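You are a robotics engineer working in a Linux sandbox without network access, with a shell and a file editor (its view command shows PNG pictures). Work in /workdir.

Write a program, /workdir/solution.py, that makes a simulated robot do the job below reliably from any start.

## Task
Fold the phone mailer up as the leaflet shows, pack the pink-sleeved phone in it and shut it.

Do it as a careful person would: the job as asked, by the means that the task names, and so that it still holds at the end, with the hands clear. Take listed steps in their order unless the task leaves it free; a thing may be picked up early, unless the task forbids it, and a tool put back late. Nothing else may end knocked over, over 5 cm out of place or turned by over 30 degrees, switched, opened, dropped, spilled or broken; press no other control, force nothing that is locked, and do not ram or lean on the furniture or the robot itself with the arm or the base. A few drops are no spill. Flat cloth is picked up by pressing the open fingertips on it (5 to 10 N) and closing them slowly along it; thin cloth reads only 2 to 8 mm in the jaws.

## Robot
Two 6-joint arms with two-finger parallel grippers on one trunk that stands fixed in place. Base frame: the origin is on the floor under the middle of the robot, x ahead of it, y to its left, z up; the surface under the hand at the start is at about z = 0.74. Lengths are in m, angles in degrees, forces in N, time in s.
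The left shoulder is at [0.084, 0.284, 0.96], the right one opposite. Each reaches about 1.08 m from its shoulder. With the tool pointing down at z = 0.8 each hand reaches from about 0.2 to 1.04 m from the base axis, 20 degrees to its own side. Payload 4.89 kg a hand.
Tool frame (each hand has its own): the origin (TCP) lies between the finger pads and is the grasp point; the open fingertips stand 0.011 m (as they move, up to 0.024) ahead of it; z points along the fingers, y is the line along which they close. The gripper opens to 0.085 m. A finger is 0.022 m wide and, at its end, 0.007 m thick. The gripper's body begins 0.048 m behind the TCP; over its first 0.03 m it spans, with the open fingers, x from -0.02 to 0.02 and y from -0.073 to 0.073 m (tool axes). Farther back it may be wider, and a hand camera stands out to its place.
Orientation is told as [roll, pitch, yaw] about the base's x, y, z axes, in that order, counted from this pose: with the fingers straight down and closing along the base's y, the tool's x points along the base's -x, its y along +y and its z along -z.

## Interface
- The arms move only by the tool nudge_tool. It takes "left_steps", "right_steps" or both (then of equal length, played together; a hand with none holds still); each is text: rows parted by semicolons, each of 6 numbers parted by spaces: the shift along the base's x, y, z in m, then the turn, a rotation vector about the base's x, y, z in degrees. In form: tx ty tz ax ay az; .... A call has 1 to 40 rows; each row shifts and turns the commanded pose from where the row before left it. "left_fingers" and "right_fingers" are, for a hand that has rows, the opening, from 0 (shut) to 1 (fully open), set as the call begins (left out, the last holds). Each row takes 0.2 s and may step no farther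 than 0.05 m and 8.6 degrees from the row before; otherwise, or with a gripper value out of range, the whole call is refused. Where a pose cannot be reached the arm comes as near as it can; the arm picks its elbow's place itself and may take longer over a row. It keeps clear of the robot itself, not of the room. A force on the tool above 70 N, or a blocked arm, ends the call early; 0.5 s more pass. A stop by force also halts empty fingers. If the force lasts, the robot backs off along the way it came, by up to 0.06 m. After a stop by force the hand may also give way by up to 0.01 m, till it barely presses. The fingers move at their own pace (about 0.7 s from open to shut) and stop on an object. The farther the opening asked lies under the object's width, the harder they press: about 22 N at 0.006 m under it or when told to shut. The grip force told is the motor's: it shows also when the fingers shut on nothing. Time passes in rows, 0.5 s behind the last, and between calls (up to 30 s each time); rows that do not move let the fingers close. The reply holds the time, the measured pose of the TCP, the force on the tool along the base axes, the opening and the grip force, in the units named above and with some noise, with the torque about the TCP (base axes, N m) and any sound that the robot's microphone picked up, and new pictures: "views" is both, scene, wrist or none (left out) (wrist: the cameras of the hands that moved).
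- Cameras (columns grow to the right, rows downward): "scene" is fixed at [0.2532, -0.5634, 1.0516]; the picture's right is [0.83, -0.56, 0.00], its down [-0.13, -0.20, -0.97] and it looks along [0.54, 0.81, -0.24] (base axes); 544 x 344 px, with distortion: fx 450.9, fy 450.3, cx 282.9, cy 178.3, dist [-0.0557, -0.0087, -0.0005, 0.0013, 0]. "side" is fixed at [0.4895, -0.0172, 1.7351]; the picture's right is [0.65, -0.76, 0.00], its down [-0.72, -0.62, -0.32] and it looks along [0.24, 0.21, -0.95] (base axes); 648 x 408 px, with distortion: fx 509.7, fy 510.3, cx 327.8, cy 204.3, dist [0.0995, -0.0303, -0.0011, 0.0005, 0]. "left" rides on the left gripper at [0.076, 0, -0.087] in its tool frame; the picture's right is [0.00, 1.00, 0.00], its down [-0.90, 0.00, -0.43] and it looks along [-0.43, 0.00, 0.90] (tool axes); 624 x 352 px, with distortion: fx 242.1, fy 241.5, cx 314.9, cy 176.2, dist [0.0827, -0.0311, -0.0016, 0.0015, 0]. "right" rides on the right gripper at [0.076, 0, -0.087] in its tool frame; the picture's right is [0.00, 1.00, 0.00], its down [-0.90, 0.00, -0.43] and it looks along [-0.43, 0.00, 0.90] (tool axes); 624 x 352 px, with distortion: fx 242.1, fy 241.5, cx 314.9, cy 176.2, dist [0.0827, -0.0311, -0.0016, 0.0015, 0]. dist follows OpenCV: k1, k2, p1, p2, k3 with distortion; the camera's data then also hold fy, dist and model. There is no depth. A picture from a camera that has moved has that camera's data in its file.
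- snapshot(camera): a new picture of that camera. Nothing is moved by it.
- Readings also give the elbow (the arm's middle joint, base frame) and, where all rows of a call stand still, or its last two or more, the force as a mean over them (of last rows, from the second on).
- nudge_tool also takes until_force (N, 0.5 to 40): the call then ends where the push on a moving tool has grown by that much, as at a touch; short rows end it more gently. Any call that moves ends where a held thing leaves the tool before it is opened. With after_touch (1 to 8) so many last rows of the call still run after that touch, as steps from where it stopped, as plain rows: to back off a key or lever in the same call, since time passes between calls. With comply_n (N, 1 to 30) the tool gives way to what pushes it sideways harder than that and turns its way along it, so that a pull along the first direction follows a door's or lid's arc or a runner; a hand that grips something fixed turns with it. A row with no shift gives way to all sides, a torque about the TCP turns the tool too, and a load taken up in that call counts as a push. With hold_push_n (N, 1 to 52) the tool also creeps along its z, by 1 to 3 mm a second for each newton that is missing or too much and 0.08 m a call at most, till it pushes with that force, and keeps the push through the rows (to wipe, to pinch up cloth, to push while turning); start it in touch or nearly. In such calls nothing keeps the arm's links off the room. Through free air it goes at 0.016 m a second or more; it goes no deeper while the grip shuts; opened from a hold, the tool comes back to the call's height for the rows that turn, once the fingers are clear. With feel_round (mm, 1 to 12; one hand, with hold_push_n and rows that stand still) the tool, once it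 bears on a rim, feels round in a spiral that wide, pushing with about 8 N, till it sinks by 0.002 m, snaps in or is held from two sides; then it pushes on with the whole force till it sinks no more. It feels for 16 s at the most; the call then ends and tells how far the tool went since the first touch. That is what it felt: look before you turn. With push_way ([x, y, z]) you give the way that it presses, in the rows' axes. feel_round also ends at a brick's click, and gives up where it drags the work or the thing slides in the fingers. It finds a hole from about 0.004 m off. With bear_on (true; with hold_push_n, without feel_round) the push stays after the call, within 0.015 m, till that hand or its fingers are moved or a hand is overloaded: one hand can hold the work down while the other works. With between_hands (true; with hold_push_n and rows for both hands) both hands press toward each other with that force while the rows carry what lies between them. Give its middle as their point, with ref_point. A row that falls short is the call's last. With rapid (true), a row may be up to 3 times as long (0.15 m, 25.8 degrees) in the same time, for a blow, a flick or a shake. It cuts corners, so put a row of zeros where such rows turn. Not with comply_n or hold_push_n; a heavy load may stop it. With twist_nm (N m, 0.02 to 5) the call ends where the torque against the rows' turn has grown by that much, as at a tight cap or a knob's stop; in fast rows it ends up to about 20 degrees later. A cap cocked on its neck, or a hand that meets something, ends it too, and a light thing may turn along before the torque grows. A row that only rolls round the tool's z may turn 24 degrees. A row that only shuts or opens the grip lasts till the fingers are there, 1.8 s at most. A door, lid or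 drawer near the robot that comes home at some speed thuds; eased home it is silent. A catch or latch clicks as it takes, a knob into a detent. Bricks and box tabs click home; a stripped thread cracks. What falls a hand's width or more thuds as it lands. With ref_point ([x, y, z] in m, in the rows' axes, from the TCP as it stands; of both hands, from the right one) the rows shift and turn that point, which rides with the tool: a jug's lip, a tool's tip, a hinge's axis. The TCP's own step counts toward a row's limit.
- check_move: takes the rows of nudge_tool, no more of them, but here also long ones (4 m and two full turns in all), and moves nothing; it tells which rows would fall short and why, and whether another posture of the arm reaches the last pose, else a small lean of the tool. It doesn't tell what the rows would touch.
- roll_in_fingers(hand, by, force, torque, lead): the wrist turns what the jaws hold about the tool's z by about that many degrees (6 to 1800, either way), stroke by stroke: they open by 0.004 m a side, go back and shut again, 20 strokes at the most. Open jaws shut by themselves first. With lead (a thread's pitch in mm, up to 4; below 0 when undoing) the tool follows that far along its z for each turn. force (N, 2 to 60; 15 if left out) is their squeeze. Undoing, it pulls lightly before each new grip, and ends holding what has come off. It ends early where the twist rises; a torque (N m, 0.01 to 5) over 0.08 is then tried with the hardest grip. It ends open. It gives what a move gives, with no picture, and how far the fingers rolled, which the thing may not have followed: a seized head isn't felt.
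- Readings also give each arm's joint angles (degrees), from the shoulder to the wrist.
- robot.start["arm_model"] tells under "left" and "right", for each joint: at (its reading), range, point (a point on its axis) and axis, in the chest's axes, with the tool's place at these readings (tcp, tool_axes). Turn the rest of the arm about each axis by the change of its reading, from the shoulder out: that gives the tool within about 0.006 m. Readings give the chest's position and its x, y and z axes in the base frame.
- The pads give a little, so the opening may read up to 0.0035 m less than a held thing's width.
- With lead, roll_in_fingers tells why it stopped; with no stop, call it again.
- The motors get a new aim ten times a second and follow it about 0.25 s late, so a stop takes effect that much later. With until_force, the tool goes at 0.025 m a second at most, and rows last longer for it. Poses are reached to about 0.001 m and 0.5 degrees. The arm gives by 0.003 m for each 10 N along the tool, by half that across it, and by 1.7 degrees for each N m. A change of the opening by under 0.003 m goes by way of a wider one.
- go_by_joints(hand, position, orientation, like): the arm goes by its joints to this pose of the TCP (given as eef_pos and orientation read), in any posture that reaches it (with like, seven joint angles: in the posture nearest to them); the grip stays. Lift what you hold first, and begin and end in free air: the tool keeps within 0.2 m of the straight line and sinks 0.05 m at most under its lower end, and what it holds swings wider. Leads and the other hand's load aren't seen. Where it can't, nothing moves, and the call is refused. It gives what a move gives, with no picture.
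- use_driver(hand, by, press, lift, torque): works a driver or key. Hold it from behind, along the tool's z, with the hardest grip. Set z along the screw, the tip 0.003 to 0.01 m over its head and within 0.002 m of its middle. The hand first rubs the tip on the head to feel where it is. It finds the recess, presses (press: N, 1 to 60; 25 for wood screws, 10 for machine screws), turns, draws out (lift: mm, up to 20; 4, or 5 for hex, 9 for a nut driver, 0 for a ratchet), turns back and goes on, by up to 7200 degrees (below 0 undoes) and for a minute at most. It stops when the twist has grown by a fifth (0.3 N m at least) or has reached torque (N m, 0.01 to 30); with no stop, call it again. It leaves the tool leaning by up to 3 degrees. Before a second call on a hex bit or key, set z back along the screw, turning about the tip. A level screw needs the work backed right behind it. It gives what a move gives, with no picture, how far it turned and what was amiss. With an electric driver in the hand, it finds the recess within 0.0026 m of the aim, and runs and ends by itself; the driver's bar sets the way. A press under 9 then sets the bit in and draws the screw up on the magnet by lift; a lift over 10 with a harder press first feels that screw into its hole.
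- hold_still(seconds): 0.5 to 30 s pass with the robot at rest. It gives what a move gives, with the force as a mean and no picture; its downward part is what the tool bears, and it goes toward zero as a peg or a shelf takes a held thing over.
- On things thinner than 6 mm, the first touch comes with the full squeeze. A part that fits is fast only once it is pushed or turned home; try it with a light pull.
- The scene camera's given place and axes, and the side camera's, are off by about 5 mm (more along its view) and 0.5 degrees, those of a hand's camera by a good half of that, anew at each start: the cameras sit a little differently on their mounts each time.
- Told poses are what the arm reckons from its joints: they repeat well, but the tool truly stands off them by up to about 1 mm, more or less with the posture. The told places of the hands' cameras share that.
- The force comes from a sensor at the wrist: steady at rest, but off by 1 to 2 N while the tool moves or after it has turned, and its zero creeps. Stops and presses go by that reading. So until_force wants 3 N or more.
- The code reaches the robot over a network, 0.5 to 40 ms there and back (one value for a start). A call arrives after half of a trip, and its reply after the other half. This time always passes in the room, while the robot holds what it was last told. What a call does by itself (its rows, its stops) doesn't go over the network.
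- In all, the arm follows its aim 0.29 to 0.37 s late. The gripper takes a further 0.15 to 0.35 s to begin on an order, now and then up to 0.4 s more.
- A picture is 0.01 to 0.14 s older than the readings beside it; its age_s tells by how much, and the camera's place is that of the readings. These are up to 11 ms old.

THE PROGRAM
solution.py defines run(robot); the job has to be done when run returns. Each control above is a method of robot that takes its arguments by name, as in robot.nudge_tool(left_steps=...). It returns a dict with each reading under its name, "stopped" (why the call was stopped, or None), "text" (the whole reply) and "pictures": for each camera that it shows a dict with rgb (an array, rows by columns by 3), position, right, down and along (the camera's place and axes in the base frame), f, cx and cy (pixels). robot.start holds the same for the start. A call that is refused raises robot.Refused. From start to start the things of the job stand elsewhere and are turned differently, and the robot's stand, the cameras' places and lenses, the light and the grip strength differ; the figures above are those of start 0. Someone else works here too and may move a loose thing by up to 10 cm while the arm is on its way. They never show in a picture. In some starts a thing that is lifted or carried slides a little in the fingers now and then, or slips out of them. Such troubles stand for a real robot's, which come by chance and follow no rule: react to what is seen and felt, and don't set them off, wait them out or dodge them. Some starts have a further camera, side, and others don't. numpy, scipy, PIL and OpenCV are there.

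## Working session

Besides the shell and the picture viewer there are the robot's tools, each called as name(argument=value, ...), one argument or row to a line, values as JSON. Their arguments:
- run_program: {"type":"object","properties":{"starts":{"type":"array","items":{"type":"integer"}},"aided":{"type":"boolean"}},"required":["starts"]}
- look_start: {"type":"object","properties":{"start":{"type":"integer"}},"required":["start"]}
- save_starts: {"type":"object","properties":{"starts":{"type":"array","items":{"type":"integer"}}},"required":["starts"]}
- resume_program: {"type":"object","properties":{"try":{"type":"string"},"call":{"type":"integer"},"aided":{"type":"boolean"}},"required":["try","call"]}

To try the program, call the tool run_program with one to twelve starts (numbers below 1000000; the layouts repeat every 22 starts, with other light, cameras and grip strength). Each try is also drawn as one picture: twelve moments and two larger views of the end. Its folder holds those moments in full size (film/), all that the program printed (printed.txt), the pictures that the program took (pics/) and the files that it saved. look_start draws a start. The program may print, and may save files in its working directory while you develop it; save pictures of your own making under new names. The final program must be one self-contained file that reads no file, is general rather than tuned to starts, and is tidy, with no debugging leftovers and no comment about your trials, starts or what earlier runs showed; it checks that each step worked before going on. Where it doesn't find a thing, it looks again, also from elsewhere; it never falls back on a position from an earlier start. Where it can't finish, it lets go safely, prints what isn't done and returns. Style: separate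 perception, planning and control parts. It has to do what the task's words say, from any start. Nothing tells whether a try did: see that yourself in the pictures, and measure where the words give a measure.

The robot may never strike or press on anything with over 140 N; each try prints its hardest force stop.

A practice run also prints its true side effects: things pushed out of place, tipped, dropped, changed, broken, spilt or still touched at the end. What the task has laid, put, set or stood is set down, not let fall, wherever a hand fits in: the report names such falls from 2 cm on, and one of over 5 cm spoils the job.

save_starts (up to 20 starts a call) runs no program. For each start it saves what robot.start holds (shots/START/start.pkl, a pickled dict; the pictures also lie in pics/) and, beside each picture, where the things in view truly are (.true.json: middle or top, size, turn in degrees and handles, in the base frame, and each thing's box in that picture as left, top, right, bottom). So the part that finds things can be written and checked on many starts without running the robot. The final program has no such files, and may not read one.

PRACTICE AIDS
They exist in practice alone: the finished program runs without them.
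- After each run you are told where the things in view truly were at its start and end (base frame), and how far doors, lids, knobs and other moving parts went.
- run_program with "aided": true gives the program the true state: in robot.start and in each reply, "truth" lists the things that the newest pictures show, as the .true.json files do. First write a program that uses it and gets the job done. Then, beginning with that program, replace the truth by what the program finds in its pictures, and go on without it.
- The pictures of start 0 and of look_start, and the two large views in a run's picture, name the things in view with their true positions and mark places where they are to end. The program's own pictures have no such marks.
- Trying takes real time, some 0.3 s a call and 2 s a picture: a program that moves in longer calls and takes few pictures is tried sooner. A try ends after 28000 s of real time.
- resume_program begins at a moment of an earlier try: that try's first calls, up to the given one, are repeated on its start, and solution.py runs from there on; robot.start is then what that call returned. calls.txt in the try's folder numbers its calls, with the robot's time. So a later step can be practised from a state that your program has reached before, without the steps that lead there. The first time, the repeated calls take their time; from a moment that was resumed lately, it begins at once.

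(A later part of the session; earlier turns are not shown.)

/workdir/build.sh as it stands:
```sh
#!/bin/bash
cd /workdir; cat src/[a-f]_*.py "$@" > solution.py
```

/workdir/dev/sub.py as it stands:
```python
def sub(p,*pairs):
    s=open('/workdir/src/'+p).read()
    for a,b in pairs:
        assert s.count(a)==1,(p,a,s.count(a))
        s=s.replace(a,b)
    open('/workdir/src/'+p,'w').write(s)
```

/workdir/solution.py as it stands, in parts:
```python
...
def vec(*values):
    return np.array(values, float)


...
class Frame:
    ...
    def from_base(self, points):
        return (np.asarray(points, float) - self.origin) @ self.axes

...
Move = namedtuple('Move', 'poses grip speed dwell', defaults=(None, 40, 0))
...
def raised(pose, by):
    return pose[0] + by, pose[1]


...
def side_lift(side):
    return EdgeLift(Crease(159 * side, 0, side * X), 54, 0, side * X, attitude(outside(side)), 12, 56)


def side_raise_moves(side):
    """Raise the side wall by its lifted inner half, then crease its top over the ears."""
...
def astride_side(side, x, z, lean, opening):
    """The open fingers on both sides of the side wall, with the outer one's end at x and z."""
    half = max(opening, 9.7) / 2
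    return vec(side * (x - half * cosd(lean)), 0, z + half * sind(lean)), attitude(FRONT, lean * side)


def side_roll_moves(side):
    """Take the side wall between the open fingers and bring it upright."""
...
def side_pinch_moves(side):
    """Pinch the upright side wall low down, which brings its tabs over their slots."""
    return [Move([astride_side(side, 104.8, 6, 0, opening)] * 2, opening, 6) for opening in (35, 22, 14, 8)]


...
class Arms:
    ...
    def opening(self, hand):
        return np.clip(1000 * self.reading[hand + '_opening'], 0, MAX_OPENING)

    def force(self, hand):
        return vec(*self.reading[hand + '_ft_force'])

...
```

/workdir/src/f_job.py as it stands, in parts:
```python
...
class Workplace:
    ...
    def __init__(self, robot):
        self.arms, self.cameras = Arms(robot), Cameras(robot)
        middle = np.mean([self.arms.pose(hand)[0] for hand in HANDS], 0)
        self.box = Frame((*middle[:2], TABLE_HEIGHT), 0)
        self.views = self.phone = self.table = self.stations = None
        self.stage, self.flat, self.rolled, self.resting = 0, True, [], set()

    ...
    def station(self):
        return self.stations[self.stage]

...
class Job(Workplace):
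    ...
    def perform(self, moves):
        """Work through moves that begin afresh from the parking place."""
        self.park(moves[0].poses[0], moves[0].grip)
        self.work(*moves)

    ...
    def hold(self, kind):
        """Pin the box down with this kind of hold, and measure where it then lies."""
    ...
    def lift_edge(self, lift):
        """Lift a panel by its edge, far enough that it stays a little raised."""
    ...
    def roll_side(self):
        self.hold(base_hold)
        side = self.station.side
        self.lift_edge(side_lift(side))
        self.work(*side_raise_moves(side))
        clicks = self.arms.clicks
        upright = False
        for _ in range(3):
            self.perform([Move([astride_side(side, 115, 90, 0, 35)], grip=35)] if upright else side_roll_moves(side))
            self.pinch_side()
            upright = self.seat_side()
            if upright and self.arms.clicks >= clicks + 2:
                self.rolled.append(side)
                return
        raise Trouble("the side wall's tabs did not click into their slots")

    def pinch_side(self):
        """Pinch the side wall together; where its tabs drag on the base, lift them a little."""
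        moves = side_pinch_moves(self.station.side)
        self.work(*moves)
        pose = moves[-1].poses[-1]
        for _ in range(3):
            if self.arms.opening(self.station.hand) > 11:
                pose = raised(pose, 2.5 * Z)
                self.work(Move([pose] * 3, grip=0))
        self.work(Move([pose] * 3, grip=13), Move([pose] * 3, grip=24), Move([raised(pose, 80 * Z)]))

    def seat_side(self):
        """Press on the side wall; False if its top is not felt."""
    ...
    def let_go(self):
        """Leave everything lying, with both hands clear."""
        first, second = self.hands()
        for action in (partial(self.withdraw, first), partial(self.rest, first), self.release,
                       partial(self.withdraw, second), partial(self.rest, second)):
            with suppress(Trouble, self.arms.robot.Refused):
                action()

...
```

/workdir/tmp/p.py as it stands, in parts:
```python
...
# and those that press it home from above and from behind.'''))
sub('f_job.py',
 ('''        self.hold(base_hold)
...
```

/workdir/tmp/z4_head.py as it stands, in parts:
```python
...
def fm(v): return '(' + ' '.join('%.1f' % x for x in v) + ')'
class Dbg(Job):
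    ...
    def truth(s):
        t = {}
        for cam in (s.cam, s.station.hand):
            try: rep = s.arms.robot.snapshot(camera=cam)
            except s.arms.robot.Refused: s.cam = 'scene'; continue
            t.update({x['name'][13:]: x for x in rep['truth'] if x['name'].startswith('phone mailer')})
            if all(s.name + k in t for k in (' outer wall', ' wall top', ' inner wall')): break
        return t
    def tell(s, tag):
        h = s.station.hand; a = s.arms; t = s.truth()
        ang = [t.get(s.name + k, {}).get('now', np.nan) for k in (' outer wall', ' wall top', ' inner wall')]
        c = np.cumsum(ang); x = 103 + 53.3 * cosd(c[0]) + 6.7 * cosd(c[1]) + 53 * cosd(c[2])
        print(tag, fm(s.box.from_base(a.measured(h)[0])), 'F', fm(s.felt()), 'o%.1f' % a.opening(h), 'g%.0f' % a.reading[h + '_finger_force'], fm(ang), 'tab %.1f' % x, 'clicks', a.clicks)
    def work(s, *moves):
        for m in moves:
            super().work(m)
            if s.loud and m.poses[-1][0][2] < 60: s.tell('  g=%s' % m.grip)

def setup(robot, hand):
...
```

```bash
cd /workdir; cp -r src tmp/src_065; python3 - <<'P'
import sys; sys.path.insert(0,'dev')
from sub import sub
sub('f_job.py',
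('''        self.hold(base_hold)
        side = self.station.side
        self.lift_edge(side_lift(side))
        self.work(*side_raise_moves(side))
        clicks = self.arms.clicks
        upright = False
        for _ in range(3):
            self.perform([Move([astride_side(side, 115, 90, 0, 35)], grip=35)] if upright else side_roll_moves(side))
            self.pinch_side()
            upright = self.seat_side()
            if upright and self.arms.clicks >= clicks + 2:
                self.rolled.append(side)
                return
''','''        self.hold(base_hold)
        side = self.station.side
        if side not in self.rolled:
            self.lift_edge(side_lift(side))
            self.work(*side_raise_moves(side))
            self.arms.clicks = 0
        astride = [Move([astride_side(side, 115, 90, 0, 35)], grip=35)]
        for _ in range(3):
            self.perform(astride if side in self.rolled else side_roll_moves(side))
            self.pinch_side()
            self.rolled.discard(side)
            if self.seat_side():
                self.rolled.add(side)
                if self.arms.clicks >= 2:
                    return
'''),
('''        """Pinch the side wall together; where its tabs drag on the base, lift them a little."""''',
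 '''        """Pinch the side wall together, at last hard and with a lift, since its tabs drag on the base."""'''),
('''            if self.arms.opening(self.station.hand) > 11:
                pose = raised(pose, 2.5 * Z)
                self.work(Move([pose] * 3, grip=0))
''','''            pose = raised(pose, 2.5 * Z)
            self.work(Move([pose] * 3, grip=0))
            if self.arms.opening(self.station.hand) < 10.2:
                break
'''),
("self.rolled, self.resting = 0, True, [], set()","self.rolled, self.resting = 0, True, set(), set()"))
P
grep -n "class View" -A32 src/b_see.py | head -50
cat tmp/z4_head.py - > tmp/z4.py <<'P'

def run(robot):
    job, side = setup(robot, 'left')
    job.settle = lambda slack=5: None
    job.rolled.add(side)
    job.let_go()
    job.roll_side(); job.tell('after re-entry'); print(job.rolled)
    job.perform([Move([astride_side(side, 115, 90, 0, 35)], grip=35)])
    job.loud = False
    moves = side_pinch_moves(side); job.work(*moves); pose = moves[-1].poses[-1]
    job.loud = True
    for k in range(3):
        pose = raised(pose, 2.5 * Z); job.work(Move([pose] * 3, grip=0)); print('   holder', fm(job.arms.force('right')))
    job.work(Move([pose] * 3, grip=13), Move([pose] * 3, grip=24), Move([raised(pose, 80 * Z)]))
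    print(job.seat_side()); job.tell('after three lifts')
    t = job.truth(); print(fm(job.box.from_base(1000 * vec(*t['']['centre']))))
    job.let_go()
P
./build.sh tmp/z4.py; python3 -c "import ast;ast.parse(open('solution.py').read())"
```

```text
62:class View:
63-    """A picture with its camera, and what the colours of its pixels say."""
64-
65-    def __init__(self, name, picture, mount, grey=None):
66-        self.name, self.picture, self.mount = name, picture, mount
67-        rgb = cv2.GaussianBlur(np.asarray(picture['rgb'], np.float32), (0, 0), 0.8) + 1
68-        red, green, blue = np.moveaxis(np.log(rgb), 2, 0)
69-        self.hues = np.dstack([red - blue, 2 * green - red - blue])
70-        self.light = rgb.max(2) / np.percentile(rgb.max(2), 80)
71-        self.lit = self.light > 0.3
72-        self.classify(table_grey(self.hues[self.lit]) if grey is None else grey)
73-
74-    def classify(self, grey):
75-        self.grey = grey
76-        warm, green = np.moveaxis(self.hues - grey, 2, 0)
77-        self.warmth = np.where(self.light > 0.1, np.clip(warm / CARD_HUE[0], -0.2, 1), np.nan)
78-        self.card = self.lit & (np.hypot(warm - CARD_HUE[0], green - CARD_HUE[1]) < 0.13)
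79-        self.bare = self.lit & (warm < 0.14) & (np.abs(green + 0.3 * np.minimum(warm, 0)) < 0.09)
80-        self.shaded_pink = (self.light > 0.2) & (green < -0.28) & (warm > 0.05) & (warm < 0.6)
81-        self.pink = self.shaded_pink & (self.light > 0.6)
82-
83-    def balance(self, blank):
84-        """Take the camera's colour cast from the flat blank; False if too little of it shows."""
85-        points = blank.to_base(grid(steps(-130, 130, 10), steps(-90, 200, 10), [CARD]))
86-        hues = np.array([self.sample(np.where(self.lit, self.hues[..., i], np.nan), points) for i in (0, 1)])
87-        if np.isfinite(hues).mean() < 0.25:
88-            return False
89-        self.classify(np.nanmedian(hues, 1) - CARD_HUE)
90-        return True
91-
92-    def camera(self, mount=None):
93-        """Position and axes, corrected by the mount's shift and turn."""
94-        mount = self.mount if mount is None else mount
```

resume_program(
  try="065_start447",
  call=268,
  aided=true,
)

```text
start 447: the program ran to its end; ended at 661 s after 79 calls; force stops 0; side effects: none; picture: runs/067_start447/film.png
truly, at the start (base frame, m): phone mailer middle [0.778, 0.25, 0.741], turned 151.0 degrees; pink-sleeved phone middle [0.699, 0.498, 0.75], turned 66.0 degrees; phone mailer inside top [0.776, 0.246, 0.743], turned 151.0 degrees; phone mailer tuck flap middle [0.658, 0.031, 0.741], turned to -0.0 degrees (shut 90.0, open 0.0); phone mailer right lid wing middle [0.598, 0.154, 0.741], turned to 0.0 degrees (shut 90.0, open 0.0); phone mailer lid middle [0.696, 0.101, 0.741], turned to -0.0 degrees (shut 90.0, open 0.0); phone mailer right front ear middle [0.709, 0.384, 0.741], turned to -0.0 degrees (shut 90.0, open 0.0); phone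 mailer right inner wall middle [0.613, 0.341, 0.741], turned to 0.0 degrees (shut 90.0, open 0.0); phone mailer right wall top middle [0.638, 0.327, 0.741], turned to 0.0 degrees (shut 90.0, open 0.0); phone mailer right outer wall middle [0.665, 0.313, 0.741], turned to -0.0 degrees (shut 90.0, open 0.0); phone mailer left lid wing middle [0.793, 0.046, 0.741], turned to 0.0 degrees (shut 90.0, open 0.0); phone mailer back wall middle [0.737, 0.175, 0.741], turned to -0.0 degrees (shut 90.0, open 0.0); phone mailer right back ear middle [0.627, 0.237, 0.741], turned to 0.0 degrees (shut 90.0, open 0.0); phone mailer front wall middle [0.82, 0.324, 0.741], turned to 0.0 degrees (shut 90.0, open 0.0); phone mailer left back ear middle [0.848, 0.115, 0.741], turned to 0.0 degrees (shut 90.0, open 0.0)
truly, at the end (base frame, m): phone mailer middle [0.651, 0.094, 0.741], turned -100.0 degrees; pink-sleeved phone middle [0.699, 0.498, 0.75], turned 66.0 degrees; phone mailer inside top [0.655, 0.093, 0.743], turned -100.0 degrees; phone mailer front wall middle [0.592, 0.104, 0.768], turned to 88.9 degrees (shut 90.0, open 0.0); phone mailer left front ear middle [0.635, 0.198, 0.767], turned to 89.5 degrees (shut 90.0, open 0.0); phone mailer left wall top middle [0.668, 0.193, 0.795], turned to 86.6 degrees (shut 90.0, open 0.0); phone mailer left inner wall middle [0.668, 0.189, 0.769], turned to 92.6 degrees (shut 90.0, open 0.0); phone mailer left outer wall middle [0.669, 0.196, 0.768], turned to 89.4 degrees (shut 90.0, open 0.0); phone mailer right inner wall middle [0.618, -0.092, 0.743], turned to -0.0 degrees (shut 90.0, open 0.0); phone mailer right front ear middle [0.601, 0.004, 0.767], turned to 94.8 degrees (shut 90.0, open 0.0); phone mailer left back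 ear middle [0.703, 0.187, 0.768], turned to 89.5 degrees (shut 90.0, open 0.0); phone mailer right wall top middle [0.623, -0.063, 0.742], turned to -0.0 degrees (shut 90.0, open 0.0); phone mailer left lid wing middle [0.76, 0.188, 0.846], turned to 0.0 degrees (shut 90.0, open 0.0); phone mailer lid middle [0.74, 0.078, 0.845], turned to -24.8 degrees (shut 90.0, open 0.0); phone mailer right outer wall middle [0.629, -0.034, 0.742], turned to 0.9 degrees (shut 90.0, open 0.0); phone mailer back wall middle [0.711, 0.084, 0.768], turned to 86.1 degrees (shut 90.0, open 0.0)
truly, parts that move: phone mailer tuck flap turns from 90 (shut) to 0 (open) degrees: -0 at the start, -0 to -0 on the way, -0 at the end; phone mailer right lid wing turns from 90 (shut) to 0 (open) degrees: 0 at the start, 0 to 1.1 on the way, 1 at the end; phone mailer lid turns from 90 (shut) to 0 (open) degrees: -0 at the start, -24.8 to -0 on the way, -24.8 at the end; phone mailer right front ear turns from 90 (shut) to 0 (open) degrees: -0 at the start, -0 to 94.9 on the way, 94.8 at the end; phone mailer right inner wall turns from 90 (shut) to 0 (open) degrees: 0 at the start, 0 to 0 on the way, -0 at the end; phone mailer right wall top turns from 90 (shut) to 0 (open) degrees: 0 at the start, 0 to 0 on the way, -0 at the end; phone mailer right outer wall turns from 90 (shut) to 0 (open) degrees: -0 at the start, -0 to 1 on the way, 0.9 at the end; phone mailer left lid wing turns from 90 (shut) to 0 (open) degrees: 0 at the start, 0 to 0 on the way, 0 at the end
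side -1 left err (1.2 0.2 1.2) -0.1 pivot (-104.8 -0.4 -0.2)
{'right front ear': 94.9, 'front wall': 89.0, 'left wall top': 69.6, 'right back ear': 96.8, 'back wall': 86.2, 'right outer wall': 0.5, 'left lid wing': 0.0, 'left inner wall': 108.6, 'left outer wall': 89.8, 'right wall top': -0.0, 'lid': -24.8, 'right lid wing': 1.1, 'right inner wall': -0.0}
start (-98.0 -0.0 100.0) F (0.8 2.5 1.3) o0.0 g19 (89.8 69.6 108.6) tab 95.1 clicks 0
  g=35 (-87.3 0.5 6.2) F (-1.4 0.8 1.5) o35.1 g1 (89.8 69.7 108.2) tab 94.8 clicks 0
  g=22 (-93.8 0.3 5.6) F (-1.5 1.2 1.4) o22.2 g0 (89.8 69.7 108.2) tab 94.8 clicks 0
  g=14 (-97.5 0.3 6.0) F (-2.5 1.5 -0.5) o14.8 g1 (89.8 69.7 108.1) tab 94.7 clicks 0
  g=8 (-99.6 0.2 5.9) F (-1.1 0.8 1.9) o10.9 g6 (89.8 69.5 108.8) tab 95.2 clicks 0
  g=0 (-100.1 0.3 5.8) F (-3.4 0.0 -2.4) o9.4 g19 (90.1 70.6 109.5) tab 96.8 clicks 0
  g=13 (-99.1 0.8 8.3) F (-0.1 0.2 0.3) o13.3 g0 (89.6 76.2 102.8) tab 95.6 clicks 0
  g=24 (-98.9 0.4 8.2) F (-0.0 0.2 0.3) o24.6 g0 (89.6 76.7 102.3) tab 95.6 clicks 0
  g=None (-97.1 0.6 54.6) F (1.0 -1.4 18.3) o0.0 g14 (90.0 88.2 92.3) tab 96.8 clicks 2
after re-entry (-97.9 0.6 100.3) F (1.0 2.7 1.0) o0.0 g17 (89.4 86.9 92.3) tab 95.6 clicks 2
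{-1}
  g=0 (-100.9 0.4 5.6) F (-6.9 -0.1 -4.2) o9.4 g23 (90.0 86.6 94.0) tab 96.9 clicks 2
   holder (1.7 -4.8 24.5)
  g=0 (-100.8 0.1 6.0) F (-6.1 1.7 -6.7) o9.4 g23 (89.9 86.6 94.0) tab 96.9 clicks 2
   holder (1.0 -4.5 24.1)
  g=0 (-100.8 0.2 8.1) F (-3.3 -0.7 -9.2) o9.4 g24 (89.5 86.5 94.0) tab 96.8 clicks 2
   holder (1.3 -4.4 25.8)
  g=13 (-99.0 0.8 13.2) F (-1.8 0.6 -0.1) o13.7 g1 (89.6 86.1 93.5) tab 96.0 clicks 2
  g=24 (-99.3 1.1 13.4) F (-0.1 0.3 0.3) o23.8 g0 (89.5 85.7 93.5) tab 95.6 clicks 2
  g=None (-96.9 1.2 54.7) F (1.0 -1.1 19.0) o0.0 g14 (90.0 87.9 92.6) tab 96.8 clicks 2
True
after three lifts (-96.8 0.5 99.8) F (1.0 3.0 1.9) o0.0 g19 (89.5 86.7 92.6) tab 95.7 clicks 2
(-1.3 -2.7 -0.2)
```

```bash
cd /workdir; ./build.sh; grep -c "practice only" solution.py; awk 'length>120' solution.py | wc -l; python3 -m py_compile solution.py && echo ok; python3 -m pyflakes solution.py 2>/dev/null | head; md5sum solution.py; cp solution.py tmp/cand_068.py; grep -n "def roll_side" -A42 solution.py
```

```text
0
0
ok
ae8d5f75672c1d528836c2712a53139d  solution.py
1790:    def roll_side(self):
1791-        self.hold(base_hold)
1792-        side = self.station.side
1793-        if side not in self.rolled:
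1794-            self.lift_edge(side_lift(side))
1795-            self.work(*side_raise_moves(side))
1796-            self.arms.clicks = 0
1797-        astride = [Move([astride_side(side, 115, 90, 0, 35)], grip=35)]
1798-        for _ in range(3):
1799-            self.perform(astride if side in self.rolled else side_roll_moves(side))
1800-            self.pinch_side()
1801-            self.rolled.discard(side)
1802-            if self.seat_side():
1803-                self.rolled.add(side)
1804-                if self.arms.clicks >= 2:
1805-                    return
1806-        raise Trouble("the side wall's tabs did not click into their slots")
1807-
1808-    def pinch_side(self):
1809-        """Pinch the side wall together, at last hard and with a lift, since its tabs drag on the base."""
1810-        moves = side_pinch_moves(self.station.side)
1811-        self.work(*moves)
1812-        pose = moves[-1].poses[-1]
1813-        for _ in range(3):
1814-            pose = raised(pose, 2.5 * Z)
1815-            self.work(Move([pose] * 3, grip=0))
1816-            if self.arms.opening(self.station.hand) < 10.2:
1817-                break
1818-        self.work(Move([pose] * 3, grip=13), Move([pose] * 3, grip=24), Move([raised(pose, 80 * Z)]))
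1819-
1820-    def seat_side(self):
1821-        """Press on the side wall; False if its top is not felt."""
1822-        over, near, down, leave = side_seat_moves(self.station.side)
1823-        self.perform([over, near])
1824-        zero = self.felt()
1825-        self.work(down)
1826-        felt = (self.felt() - zero)[2] > 5
1827-        self.work(leave)
1828-        return felt
1829-
1830-    def fold_in_fingers(self, fold):
1831-        self.hold(base_hold)
1832-        for _ in range(3):
```

run_program(
  starts=[663,667,674,660,661,662,665,672,673,675,676,677],
)

```text
start 663: the program ran to its end; ended at 849 s after 412 calls; force stops 0; side effects: none; picture: runs/068_start663/film.png
truly, at the start (base frame, m): phone mailer middle [0.745, -0.055, 0.741], turned -77.0 degrees; pink-sleeved phone middle [0.694, 0.408, 0.75], turned 115.0 degrees; phone mailer inside top [0.749, -0.054, 0.743], turned -77.0 degrees; phone mailer right front ear middle [0.691, -0.197, 0.741], turned to -0.0 degrees (shut 90.0, open 0.0); phone mailer front wall middle [0.662, -0.074, 0.741], turned to 0.0 degrees (shut 90.0, open 0.0); phone mailer right outer wall middle [0.774, -0.182, 0.741], turned to -0.0 degrees (shut 90.0, open 0.0); phone mailer right wall top middle [0.781, -0.211, 0.741], turned to 0.0 degrees (shut 90.0, open 0.0); phone mailer right inner wall middle [0.788, -0.239, 0.741], turned to 0.0 degrees (shut 90.0, open 0.0); phone mailer left front ear middle [0.635, 0.049, 0.741], turned to -0.0 degrees (shut 90.0, open 0.0); phone mailer right back ear middle [0.855, -0.159, 0.741], turned to 0.0 degrees (shut 90.0, open 0.0); phone mailer back wall middle [0.829, -0.036, 0.741], turned to -0.0 degrees (shut 90.0, open 0.0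); phone mailer left outer wall middle [0.716, 0.072, 0.741], turned to -0.0 degrees (shut 90.0, open 0.0); phone mailer left inner wall middle [0.703, 0.129, 0.741], turned to 0.0 degrees (shut 90.0, open 0.0); phone mailer left wall top middle [0.709, 0.101, 0.741], turned to 0.0 degrees (shut 90.0, open 0.0); phone mailer left back ear middle [0.799, 0.086, 0.741], turned to 0.0 degrees (shut 90.0, open 0.0); phone mailer right lid wing middle [0.937, -0.125, 0.741], turned to 0.0 degrees (shut 90.0, open 0.0)
truly, at the end (base frame, m): phone mailer middle [0.655, -0.079, 0.741], turned -81.0 degrees; pink-sleeved phone middle [0.653, -0.084, 0.753], turned -172.0 degrees; phone mailer inside top [0.659, -0.079, 0.743], turned -81.0 degrees; phone mailer front wall middle [0.596, -0.088, 0.768], turned to 88.9 degrees (shut 90.0, open 0.0); phone mailer tuck flap middle [0.599, -0.088, 0.77], turned to 90.4 degrees (shut 90.0, open 0.0); phone mailer right front ear middle [0.637, -0.183, 0.767], turned to 89.5 degrees (shut 90.0, open 0.0); phone mailer right wall top middle [0.67, -0.178, 0.795], turned to 88.9 degrees (shut 90.0, open 0.0); phone mailer right lid wing middle [0.667, -0.167, 0.775], turned to 100.5 degrees (shut 90.0, open 0.0); phone mailer lid middle [0.655, -0.079, 0.794], turned to 89.2 degrees (shut 90.0, open 0.0); phone mailer right inner wall middle [0.669, -0.174, 0.769], turned to 90.3 degrees (shut 90.0, open 0.0); phone mailer right outer wall middle [0.67, -0.182, 0.768], turned to 89.5 degrees (shut 90.0, open 0.0); phone mailer left front ear middle [0.607, 0.015, 0.767], turned to 89.8 degrees (shut 90.0, open 0.0); phone mailer left wall top middle [0.64, 0.02, 0.795], turned to 86.6 degrees (shut 90.0, open 0.0); phone mailer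 right back ear middle [0.702, -0.173, 0.766], turned to 89.5 degrees (shut 90.0, open 0.0); phone mailer left outer wall middle [0.64, 0.023, 0.768], turned to 89.5 degrees (shut 90.0, open 0.0); phone mailer left lid wing middle [0.641, 0.008, 0.775], turned to 101.0 degrees (shut 90.0, open 0.0)
truly, parts that move: phone mailer right front ear turns from 90 (shut) to 0 (open) degrees: -0 at the start, -42.9 to 160.8 on the way, 89.5 at the end; phone mailer front wall turns from 90 (shut) to 0 (open) degrees: 0 at the start, 0 to 150.2 on the way, 88.9 at the end; phone mailer right outer wall turns from 90 (shut) to 0 (open) degrees: -0 at the start, -0.1 to 90.9 on the way, 89.5 at the end; phone mailer right wall top turns from 90 (shut) to 0 (open) degrees: 0 at the start, -0.2 to 98.2 on the way, 88.9 at the end; phone mailer right inner wall turns from 90 (shut) to 0 (open) degrees: 0 at the start, 0 to 108.1 on the way, 90.3 at the end; phone mailer left front ear turns from 90 (shut) to 0 (open) degrees: -0 at the start, -42.9 to 162.8 on the way, 89.8 at the end; phone mailer right back ear turns from 90 (shut) to 0 (open) degrees: 0 at the start, -53.2 to 162.1 on the way, 89.5 at the end; phone mailer back wall turns from 90 (shut) to 0 (open) degrees: -0 at the start, -0 to 153 on the way, 91.4 at the end
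The phone is packed and the mailer is shut.

start 667: the program ran to its end; ended at 902 s after 439 calls; force stops 0; side effects: none; picture: runs/068_start667/film.png
truly, at the start (base frame, m): phone mailer middle [0.778, 0.25, 0.741], turned 151.0 degrees; pink-sleeved phone middle [0.699, 0.498, 0.75], turned 66.0 degrees; phone mailer inside top [0.776, 0.246, 0.743], turned 151.0 degrees; phone mailer right inner wall middle [0.613, 0.341, 0.741], turned to 0.0 degrees (shut 90.0, open 0.0); phone mailer tuck flap middle [0.658, 0.031, 0.741], turned to -0.0 degrees (shut 90.0, open 0.0); phone mailer right wall top middle [0.638, 0.327, 0.741], turned to 0.0 degrees (shut 90.0, open 0.0); phone mailer right outer wall middle [0.665, 0.313, 0.741], turned to -0.0 degrees (shut 90.0, open 0.0); phone mailer right front ear middle [0.709, 0.384, 0.741], turned to -0.0 degrees (shut 90.0, open 0.0); phone mailer right lid wing middle [0.598, 0.154, 0.741], turned to 0.0 degrees (shut 90.0, open 0.0); phone mailer lid middle [0.696, 0.101, 0.741], turned to -0.0 degrees (shut 90.0, open 0.0); phone mailer right back ear middle [0.627, 0.237, 0.741], turned to 0.0 degrees (shut 90.0, open 0.0); phone mailer left lid wing middle [0.793, 0.046, 0.741], turned to 0.0 degrees (shut 90.0, open 0.0); phone mailer back wall middle [0.737, 0.175, 0.741], turned to -0.0 degrees (shut 90.0, open 0.0)
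truly, at the end (base frame, m): phone mailer middle [0.653, 0.092, 0.741], turned -99.0 degrees; pink-sleeved phone middle [0.65, 0.095, 0.753], turned -9.0 degrees; phone mailer inside top [0.657, 0.091, 0.743], turned -99.0 degrees; phone mailer tuck flap middle [0.597, 0.101, 0.771], turned to 90.7 degrees (shut 90.0, open 0.0); phone mailer front wall middle [0.594, 0.101, 0.768], turned to 88.9 degrees (shut 90.0, open 0.0); phone mailer left front ear middle [0.635, 0.196, 0.767], turned to 89.5 degrees (shut 90.0, open 0.0); phone mailer left wall top middle [0.668, 0.191, 0.795], turned to 88.6 degrees (shut 90.0, open 0.0); phone mailer left lid wing middle [0.665, 0.18, 0.775], turned to 100.7 degrees (shut 90.0, open 0.0); phone mailer lid middle [0.653, 0.092, 0.794], turned to 88.8 degrees (shut 90.0, open 0.0); phone mailer left inner wall middle [0.668, 0.187, 0.769], turned to 90.6 degrees (shut 90.0, open 0.0); phone mailer left outer wall middle [0.669, 0.194, 0.768], turned to 89.5 degrees (shut 90.0, open 0.0); phone mailer right front ear middle [0.605, -0.002, 0.767], turned to 89.6 degrees (shut 90.0, open 0.0); phone mailer right wall top middle [0.638, -0.007, 0.795], turned to 87.4 degrees (shut 90.0, open 0.0); phone mailer left back ear middle [0.7, 0.186, 0.766], turned to 89.5 degrees (shut 90.0, open 0.0); phone mailer right outer wall middle [0.637, -0.01, 0.768], turned to 89.5 degrees (shut 90.0, open 0.0); phone mailer right lid wing middle [0.638, 0.005, 0.775], turned to 101.1 degrees (shut 90.0, open 0.0)
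truly, parts that move: phone mailer right inner wall turns from 90 (shut) to 0 (open) degrees: 0 at the start, 0 to 108.9 on the way, 91.8 at the end; phone mailer tuck flap turns from 90 (shut) to 0 (open) degrees: -0 at the start, -0 to 112.7 on the way, 90.7 at the end; phone mailer right wall top turns from 90 (shut) to 0 (open) degrees: 0 at the start, -1 to 98.9 on the way, 87.4 at the end; phone mailer right outer wall turns from 90 (shut) to 0 (open) degrees: -0 at the start, -0.1 to 90.8 on the way, 89.5 at the end; phone mailer right front ear turns from 90 (shut) to 0 (open) degrees: -0 at the start, -42.4 to 162.8 on the way, 89.6 at the end; phone mailer right lid wing turns from 90 (shut) to 0 (open) degrees: 0 at the start, -0.1 to 172 on the way, 101.1 at the end; phone mailer lid turns from 90 (shut) to 0 (open) degrees: -0 at the start, -47.7 to 88.9 on the way, 88.8 at the end; phone mailer right back ear turns from 90 (shut) to 0 (open) degrees: 0 at the start, -49.9 to 161 on the way, 89.6 at the end
The phone is packed and the mailer is shut.

start 674: the program ran to its end; ended at 901 s after 445 calls; force stops 0; side effects: none; picture: runs/068_start674/film.png
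truly, at the start (base frame, m): phone mailer middle [0.738, 0.037, 0.741], turned -88.0 degrees; pink-sleeved phone middle [0.75, 0.34, 0.75], turned 159.0 degrees; phone mailer inside top [0.742, 0.038, 0.743], turned -88.0 degrees; phone mailer right front ear middle [0.658, -0.091, 0.741], turned to -0.0 degrees (shut 90.0, open 0.0); phone mailer left inner wall middle [0.731, 0.227, 0.741], turned to 0.0 degrees (shut 90.0, open 0.0); phone mailer left front ear middle [0.649, 0.16, 0.741], turned to -0.0 degrees (shut 90.0, open 0.0); phone mailer left wall top middle [0.732, 0.197, 0.741], turned to 0.0 degrees (shut 90.0, open 0.0); phone mailer left outer wall middle [0.733, 0.167, 0.741], turned to -0.0 degrees (shut 90.0, open 0.0); phone mailer front wall middle [0.652, 0.034, 0.741], turned to 0.0 degrees (shut 90.0, open 0.0); phone mailer right wall top middle [0.743, -0.122, 0.741], turned to 0.0 degrees (shut 90.0, open 0.0); phone mailer right outer wall middle [0.742, -0.092, 0.741], turned to -0.0 degrees (shut 90.0, open 0.0); phone mailer right inner wall middle [0.744, -0.152, 0.741], turned to 0.0 degrees (shut 90.0, open 0.0); phone mailer left back ear middle [0.817, 0.166, 0.741], turned to 0.0 degrees (shut 90.0, open 0.0); phone mailer right back ear middle [0.826, -0.085, 0.741], turned to 0.0 degrees (shut 90.0, open 0.0); phone mailer back wall middle [0.823, 0.041, 0.741], turned to -0.0 degrees (shut 90.0, open 0.0); phone mailer left lid wing middle [0.905, 0.155, 0.741], turned to 0.0 degrees (shut 90.0, open 0.0)
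truly, at the end (base frame, m): phone mailer middle [0.656, 0.015, 0.741], turned -94.0 degrees; pink-sleeved phone middle [0.654, 0.015, 0.753], turned 176.0 degrees; phone mailer inside top [0.66, 0.015, 0.743], turned -94.0 degrees; phone mailer left front ear middle [0.629, 0.117, 0.767], turned to 90.0 degrees (shut 90.0, open 0.0); phone mailer right front ear middle [0.615, -0.082, 0.767], turned to 89.5 degrees (shut 90.0, open 0.0); phone mailer left wall top middle [0.663, 0.115, 0.795], turned to 88.1 degrees (shut 90.0, open 0.0); phone mailer right wall top middle [0.648, -0.085, 0.795], turned to 87.5 degrees (shut 90.0, open 0.0); phone mailer tuck flap middle [0.599, 0.019, 0.772], turned to 91.2 degrees (shut 90.0, open 0.0); phone mailer front wall middle [0.596, 0.019, 0.768], turned to 88.9 degrees (shut 90.0, open 0.0); phone mailer left lid wing middle [0.66, 0.103, 0.776], turned to 100.4 degrees (shut 90.0, open 0.0); phone mailer left outer wall middle [0.663, 0.118, 0.768], turned to 89.5 degrees (shut 90.0, open 0.0); phone mailer left inner wall middle [0.662, 0.111, 0.769], turned to 91.1 degrees (shut 90.0, open 0.0); phone mailer right lid wing middle [0.648, -0.073, 0.776], turned to 100.4 degrees (shut 90.0, open 0.0); phone mailer right outer wall middle [0.648, -0.088, 0.768], turned to 89.5 degrees (shut 90.0, open 0.0); phone mailer right inner wall middle [0.649, -0.081, 0.769], turned to 91.7 degrees (shut 90.0, open 0.0); phone mailer lid middle [0.656, 0.015, 0.795], turned to 88.3 degrees (shut 90.0, open 0.0)
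truly, parts that move: phone mailer right front ear turns from 90 (shut) to 0 (open) degrees: -0 at the start, -38.6 to 165.7 on the way, 89.5 at the end; phone mailer left inner wall turns from 90 (shut) to 0 (open) degrees: 0 at the start, 0 to 108.2 on the way, 91.1 at the end; phone mailer left front ear turns from 90 (shut) to 0 (open) degrees: -0 at the start, -38.6 to 158.6 on the way, 90 at the end; phone mailer left wall top turns from 90 (shut) to 0 (open) degrees: 0 at the start, -0.8 to 99.3 on the way, 88.1 at the end; phone mailer left outer wall turns from 90 (shut) to 0 (open) degrees: -0 at the start, -0.1 to 90.7 on the way, 89.5 at the end; phone mailer front wall turns from 90 (shut) to 0 (open) degrees: 0 at the start, 0 to 149.1 on the way, 88.9 at the end; phone mailer right wall top turns from 90 (shut) to 0 (open) degrees: 0 at the start, 0 to 99.3 on the way, 87.5 at the end; phone mailer right outer wall turns from 90 (shut) to 0 (open) degrees: -0 at the start, -0.1 to 90.9 on the way, 89.5 at the end
Beginning a step again: the finger kept losing the edge.
The phone is packed and the mailer is shut.

start 660: the program ran to its end; ended at 880 s after 425 calls; force stops 0; side effects: none; picture: runs/068_start660/film.png
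truly, at the start (base frame, m): phone mailer middle [0.734, 0.03, 0.741], turned -112.0 degrees; pink-sleeved phone middle [0.656, 0.398, 0.75], turned -143.0 degrees; phone mailer inside top [0.737, 0.029, 0.743], turned -112.0 degrees; phone mailer right inner wall middle [0.663, -0.145, 0.741], turned to 0.0 degrees (shut 90.0, open 0.0); phone mailer right front ear middle [0.609, -0.055, 0.741], turned to -0.0 degrees (shut 90.0, open 0.0); phone mailer right wall top middle [0.674, -0.118, 0.741], turned to 0.0 degrees (shut 90.0, open 0.0); phone mailer right outer wall middle [0.685, -0.09, 0.741], turned to -0.0 degrees (shut 90.0, open 0.0); phone mailer right back ear middle [0.765, -0.118, 0.741], turned to 0.0 degrees (shut 90.0, open 0.0); phone mailer left front ear middle [0.702, 0.178, 0.741], turned to -0.0 degrees (shut 90.0, open 0.0); phone mailer front wall middle [0.654, 0.062, 0.741], turned to 0.0 degrees (shut 90.0, open 0.0); phone mailer left inner wall middle [0.804, 0.206, 0.741], turned to 0.0 degrees (shut 90.0, open 0.0); phone mailer left wall top middle [0.793, 0.179, 0.741], turned to 0.0 degrees (shut 90.0, open 0.0); phone mailer left outer wall middle [0.782, 0.151, 0.741], turned to -0.0 degrees (shut 90.0, open 0.0); phone mailer right lid wing middle [0.851, -0.137, 0.741], turned to 0.0 degrees (shut 90.0, open 0.0); phone mailer back wall middle [0.813, -0.002, 0.741], turned to -0.0 degrees (shut 90.0, open 0.0)
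truly, at the end (base frame, m): phone mailer middle [0.665, 0.051, 0.741], turned -96.0 degrees; pink-sleeved phone middle [0.663, 0.049, 0.753], turned 175.0 degrees; phone mailer inside top [0.669, 0.05, 0.743], turned -96.0 degrees; phone mailer left front ear middle [0.641, 0.153, 0.768], turned to 90.0 degrees (shut 90.0, open 0.0); phone mailer tuck flap middle [0.608, 0.056, 0.771], turned to 90.9 degrees (shut 90.0, open 0.0); phone mailer front wall middle [0.605, 0.057, 0.768], turned to 88.1 degrees (shut 90.0, open 0.0); phone mailer left wall top middle [0.675, 0.15, 0.795], turned to 88.9 degrees (shut 90.0, open 0.0); phone mailer left lid wing middle [0.672, 0.139, 0.776], turned to 101.2 degrees (shut 90.0, open 0.0); phone mailer right front ear middle [0.621, -0.046, 0.768], turned to 89.5 degrees (shut 90.0, open 0.0); phone mailer left outer wall middle [0.675, 0.154, 0.768], turned to 89.5 degrees (shut 90.0, open 0.0); phone mailer left inner wall middle [0.674, 0.147, 0.769], turned to 90.3 degrees (shut 90.0, open 0.0); phone mailer right wall top middle [0.655, -0.049, 0.795], turned to 88.2 degrees (shut 90.0, open 0.0); phone mailer lid middle [0.665, 0.051, 0.795], turned to 88.5 degrees (shut 90.0, open 0.0); phone mailer right outer wall middle [0.655, -0.052, 0.768], turned to 89.5 degrees (shut 90.0, open 0.0); phone mailer right lid wing middle [0.655, -0.037, 0.776], turned to 100.4 degrees (shut 90.0, open 0.0); phone mailer right inner wall middle [0.655, -0.045, 0.769], turned to 91.1 degrees (shut 90.0, open 0.0)
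truly, parts that move: phone mailer right inner wall turns from 90 (shut) to 0 (open) degrees: 0 at the start, 0 to 99 on the way, 91.1 at the end; phone mailer right front ear turns from 90 (shut) to 0 (open) degrees: -0 at the start, -38.6 to 161.6 on the way, 89.5 at the end; phone mailer right wall top turns from 90 (shut) to 0 (open) degrees: 0 at the start, 0 to 98.2 on the way, 88.2 at the end; phone mailer right outer wall turns from 90 (shut) to 0 (open) degrees: -0 at the start, -0 to 90.9 on the way, 89.5 at the end; phone mailer right back ear turns from 90 (shut) to 0 (open) degrees: 0 at the start, -54.4 to 161.3 on the way, 89.5 at the end; phone mailer left front ear turns from 90 (shut) to 0 (open) degrees: -0 at the start, -38.6 to 160.5 on the way, 90 at the end; phone mailer front wall turns from 90 (shut) to 0 (open) degrees: 0 at the start, 0 to 149.1 on the way, 88.1 at the end; phone mailer left inner wall turns from 90 (shut) to 0 (open) degrees: 0 at the start, 0 to 109.1 on the way, 90.3 at the end
The phone is packed and the mailer is shut.

start 661: the program ran to its end; ended at 796 s after 403 calls; force stops 0; side effects: none; picture: runs/068_start661/film.png
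truly, at the start (base frame, m): phone mailer middle [0.759, 0.046, 0.741], turned -129.0 degrees; pink-sleeved phone middle [0.74, 0.314, 0.75], turned 128.0 degrees; phone mailer inside top [0.762, 0.044, 0.743], turned -129.0 degrees; phone mailer right inner wall middle [0.64, -0.101, 0.741], turned to 0.0 degrees (shut 90.0, open 0.0); phone mailer right wall top middle [0.659, -0.078, 0.741], turned to 0.0 degrees (shut 90.0, open 0.0); phone mailer right outer wall middle [0.677, -0.055, 0.741], turned to -0.0 degrees (shut 90.0, open 0.0); phone mailer right front ear middle [0.615, 0.002, 0.741], turned to -0.0 degrees (shut 90.0, open 0.0); phone mailer right back ear middle [0.745, -0.105, 0.741], turned to 0.0 degrees (shut 90.0, open 0.0); phone mailer front wall middle [0.693, 0.1, 0.741], turned to 0.0 degrees (shut 90.0, open 0.0); phone mailer right lid wing middle [0.822, -0.148, 0.741], turned to 0.0 degrees (shut 90.0, open 0.0); phone mailer left front ear middle [0.773, 0.197, 0.741], turned to -0.0 degrees (shut 90.0, open 0.0); phone mailer back wall middle [0.826, -0.008, 0.741], turned to -0.0 degrees (shut 90.0, open 0.0); phone mailer left outer wall middle [0.841, 0.147, 0.741], turned to -0.0 degrees (shut 90.0, open 0.0); phone mailer lid middle [0.891, -0.061, 0.741], turned to -0.0 degrees (shut 90.0, open 0.0); phone mailer left wall top middle [0.86, 0.17, 0.741], turned to 0.0 degrees (shut 90.0, open 0.0)
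truly, at the end (base frame, m): phone mailer middle [0.674, -0.05, 0.741], turned -87.0 degrees; pink-sleeved phone middle [0.671, -0.054, 0.753], turned -177.0 degrees; phone mailer inside top [0.678, -0.05, 0.743], turned -87.0 degrees; phone mailer right front ear middle [0.645, -0.152, 0.768], turned to 89.9 degrees (shut 90.0, open 0.0); phone mailer right wall top middle [0.679, -0.151, 0.795], turned to 88.1 degrees (shut 90.0, open 0.0); phone mailer tuck flap middle [0.618, -0.053, 0.771], turned to 90.8 degrees (shut 90.0, open 0.0); phone mailer front wall middle [0.614, -0.053, 0.768], turned to 88.1 degrees (shut 90.0, open 0.0); phone mailer right lid wing middle [0.677, -0.139, 0.775], turned to 100.3 degrees (shut 90.0, open 0.0); phone mailer right outer wall middle [0.679, -0.154, 0.768], turned to 89.5 degrees (shut 90.0, open 0.0); phone mailer right inner wall middle [0.679, -0.147, 0.769], turned to 91.1 degrees (shut 90.0, open 0.0); phone mailer left front ear middle [0.636, 0.048, 0.768], turned to 89.5 degrees (shut 90.0, open 0.0); phone mailer lid middle [0.674, -0.05, 0.794], turned to 88.6 degrees (shut 90.0, open 0.0); phone mailer left wall top middle [0.67, 0.05, 0.795], turned to 88.4 degrees (shut 90.0, open 0.0); phone mailer right back ear middle [0.711, -0.149, 0.766], turned to 90.1 degrees (shut 90.0, open 0.0); phone mailer left outer wall middle [0.67, 0.053, 0.768], turned to 89.5 degrees (shut 90.0, open 0.0); phone mailer left lid wing middle [0.669, 0.038, 0.775], turned to 100.4 degrees (shut 90.0, open 0.0)
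truly, parts that move: phone mailer right inner wall turns from 90 (shut) to 0 (open) degrees: 0 at the start, 0 to 109.8 on the way, 91.1 at the end; phone mailer right wall top turns from 90 (shut) to 0 (open) degrees: 0 at the start, -0.4 to 99 on the way, 88.1 at the end; phone mailer right outer wall turns from 90 (shut) to 0 (open) degrees: -0 at the start, -0.1 to 90.7 on the way, 89.5 at the end; phone mailer right front ear turns from 90 (shut) to 0 (open) degrees: -0 at the start, -32.9 to 161.5 on the way, 89.9 at the end; phone mailer right back ear turns from 90 (shut) to 0 (open) degrees: 0 at the start, -50.4 to 160.1 on the way, 90.1 at the end; phone mailer front wall turns from 90 (shut) to 0 (open) degrees: 0 at the start, -0.7 to 147.8 on the way, 88.1 at the end; phone mailer right lid wing turns from 90 (shut) to 0 (open) degrees: 0 at the start, 0 to 172 on the way, 100.3 at the end; phone mailer left front ear turns from 90 (shut) to 0 (open) degrees: -0 at the start, -32.9 to 163 on the way, 89.5 at the end
The phone is packed and the mailer is shut.

start 662: the program ran to its end; ended at 933 s after 444 calls; force stops 0; side effects: none; picture: runs/068_start662/film.png
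truly, at the start (base frame, m): phone mailer middle [0.763, -0.014, 0.741], turned -110.0 degrees; pink-sleeved phone middle [0.815, 0.348, 0.75], turned 106.0 degrees; phone mailer inside top [0.767, -0.015, 0.743], turned -110.0 degrees; phone mailer right wall top middle [0.709, -0.164, 0.741], turned to 0.0 degrees (shut 90.0, open 0.0); phone mailer right outer wall middle [0.719, -0.136, 0.741], turned to -0.0 degrees (shut 90.0, open 0.0); phone mailer right inner wall middle [0.699, -0.192, 0.741], turned to 0.0 degrees (shut 90.0, open 0.0); phone mailer right front ear middle [0.642, -0.104, 0.741], turned to -0.0 degrees (shut 90.0, open 0.0); phone mailer right back ear middle [0.8, -0.161, 0.741], turned to 0.0 degrees (shut 90.0, open 0.0); phone mailer front wall middle [0.683, 0.015, 0.741], turned to 0.0 degrees (shut 90.0, open 0.0); phone mailer back wall middle [0.844, -0.043, 0.741], turned to -0.0 degrees (shut 90.0, open 0.0); phone mailer right lid wing middle [0.887, -0.177, 0.741], turned to 0.0 degrees (shut 90.0, open 0.0); phone mailer left front ear middle [0.727, 0.133, 0.741], turned to -0.0 degrees (shut 90.0, open 0.0); phone mailer left inner wall middle [0.828, 0.164, 0.741], turned to 0.0 degrees (shut 90.0, open 0.0); phone mailer lid middle [0.923, -0.071, 0.741], turned to -0.0 degrees (shut 90.0, open 0.0); phone mailer left wall top middle [0.818, 0.136, 0.741], turned to 0.0 degrees (shut 90.0, open 0.0); phone mailer left outer wall middle [0.807, 0.108, 0.741], turned to -0.0 degrees (shut 90.0, open 0.0)
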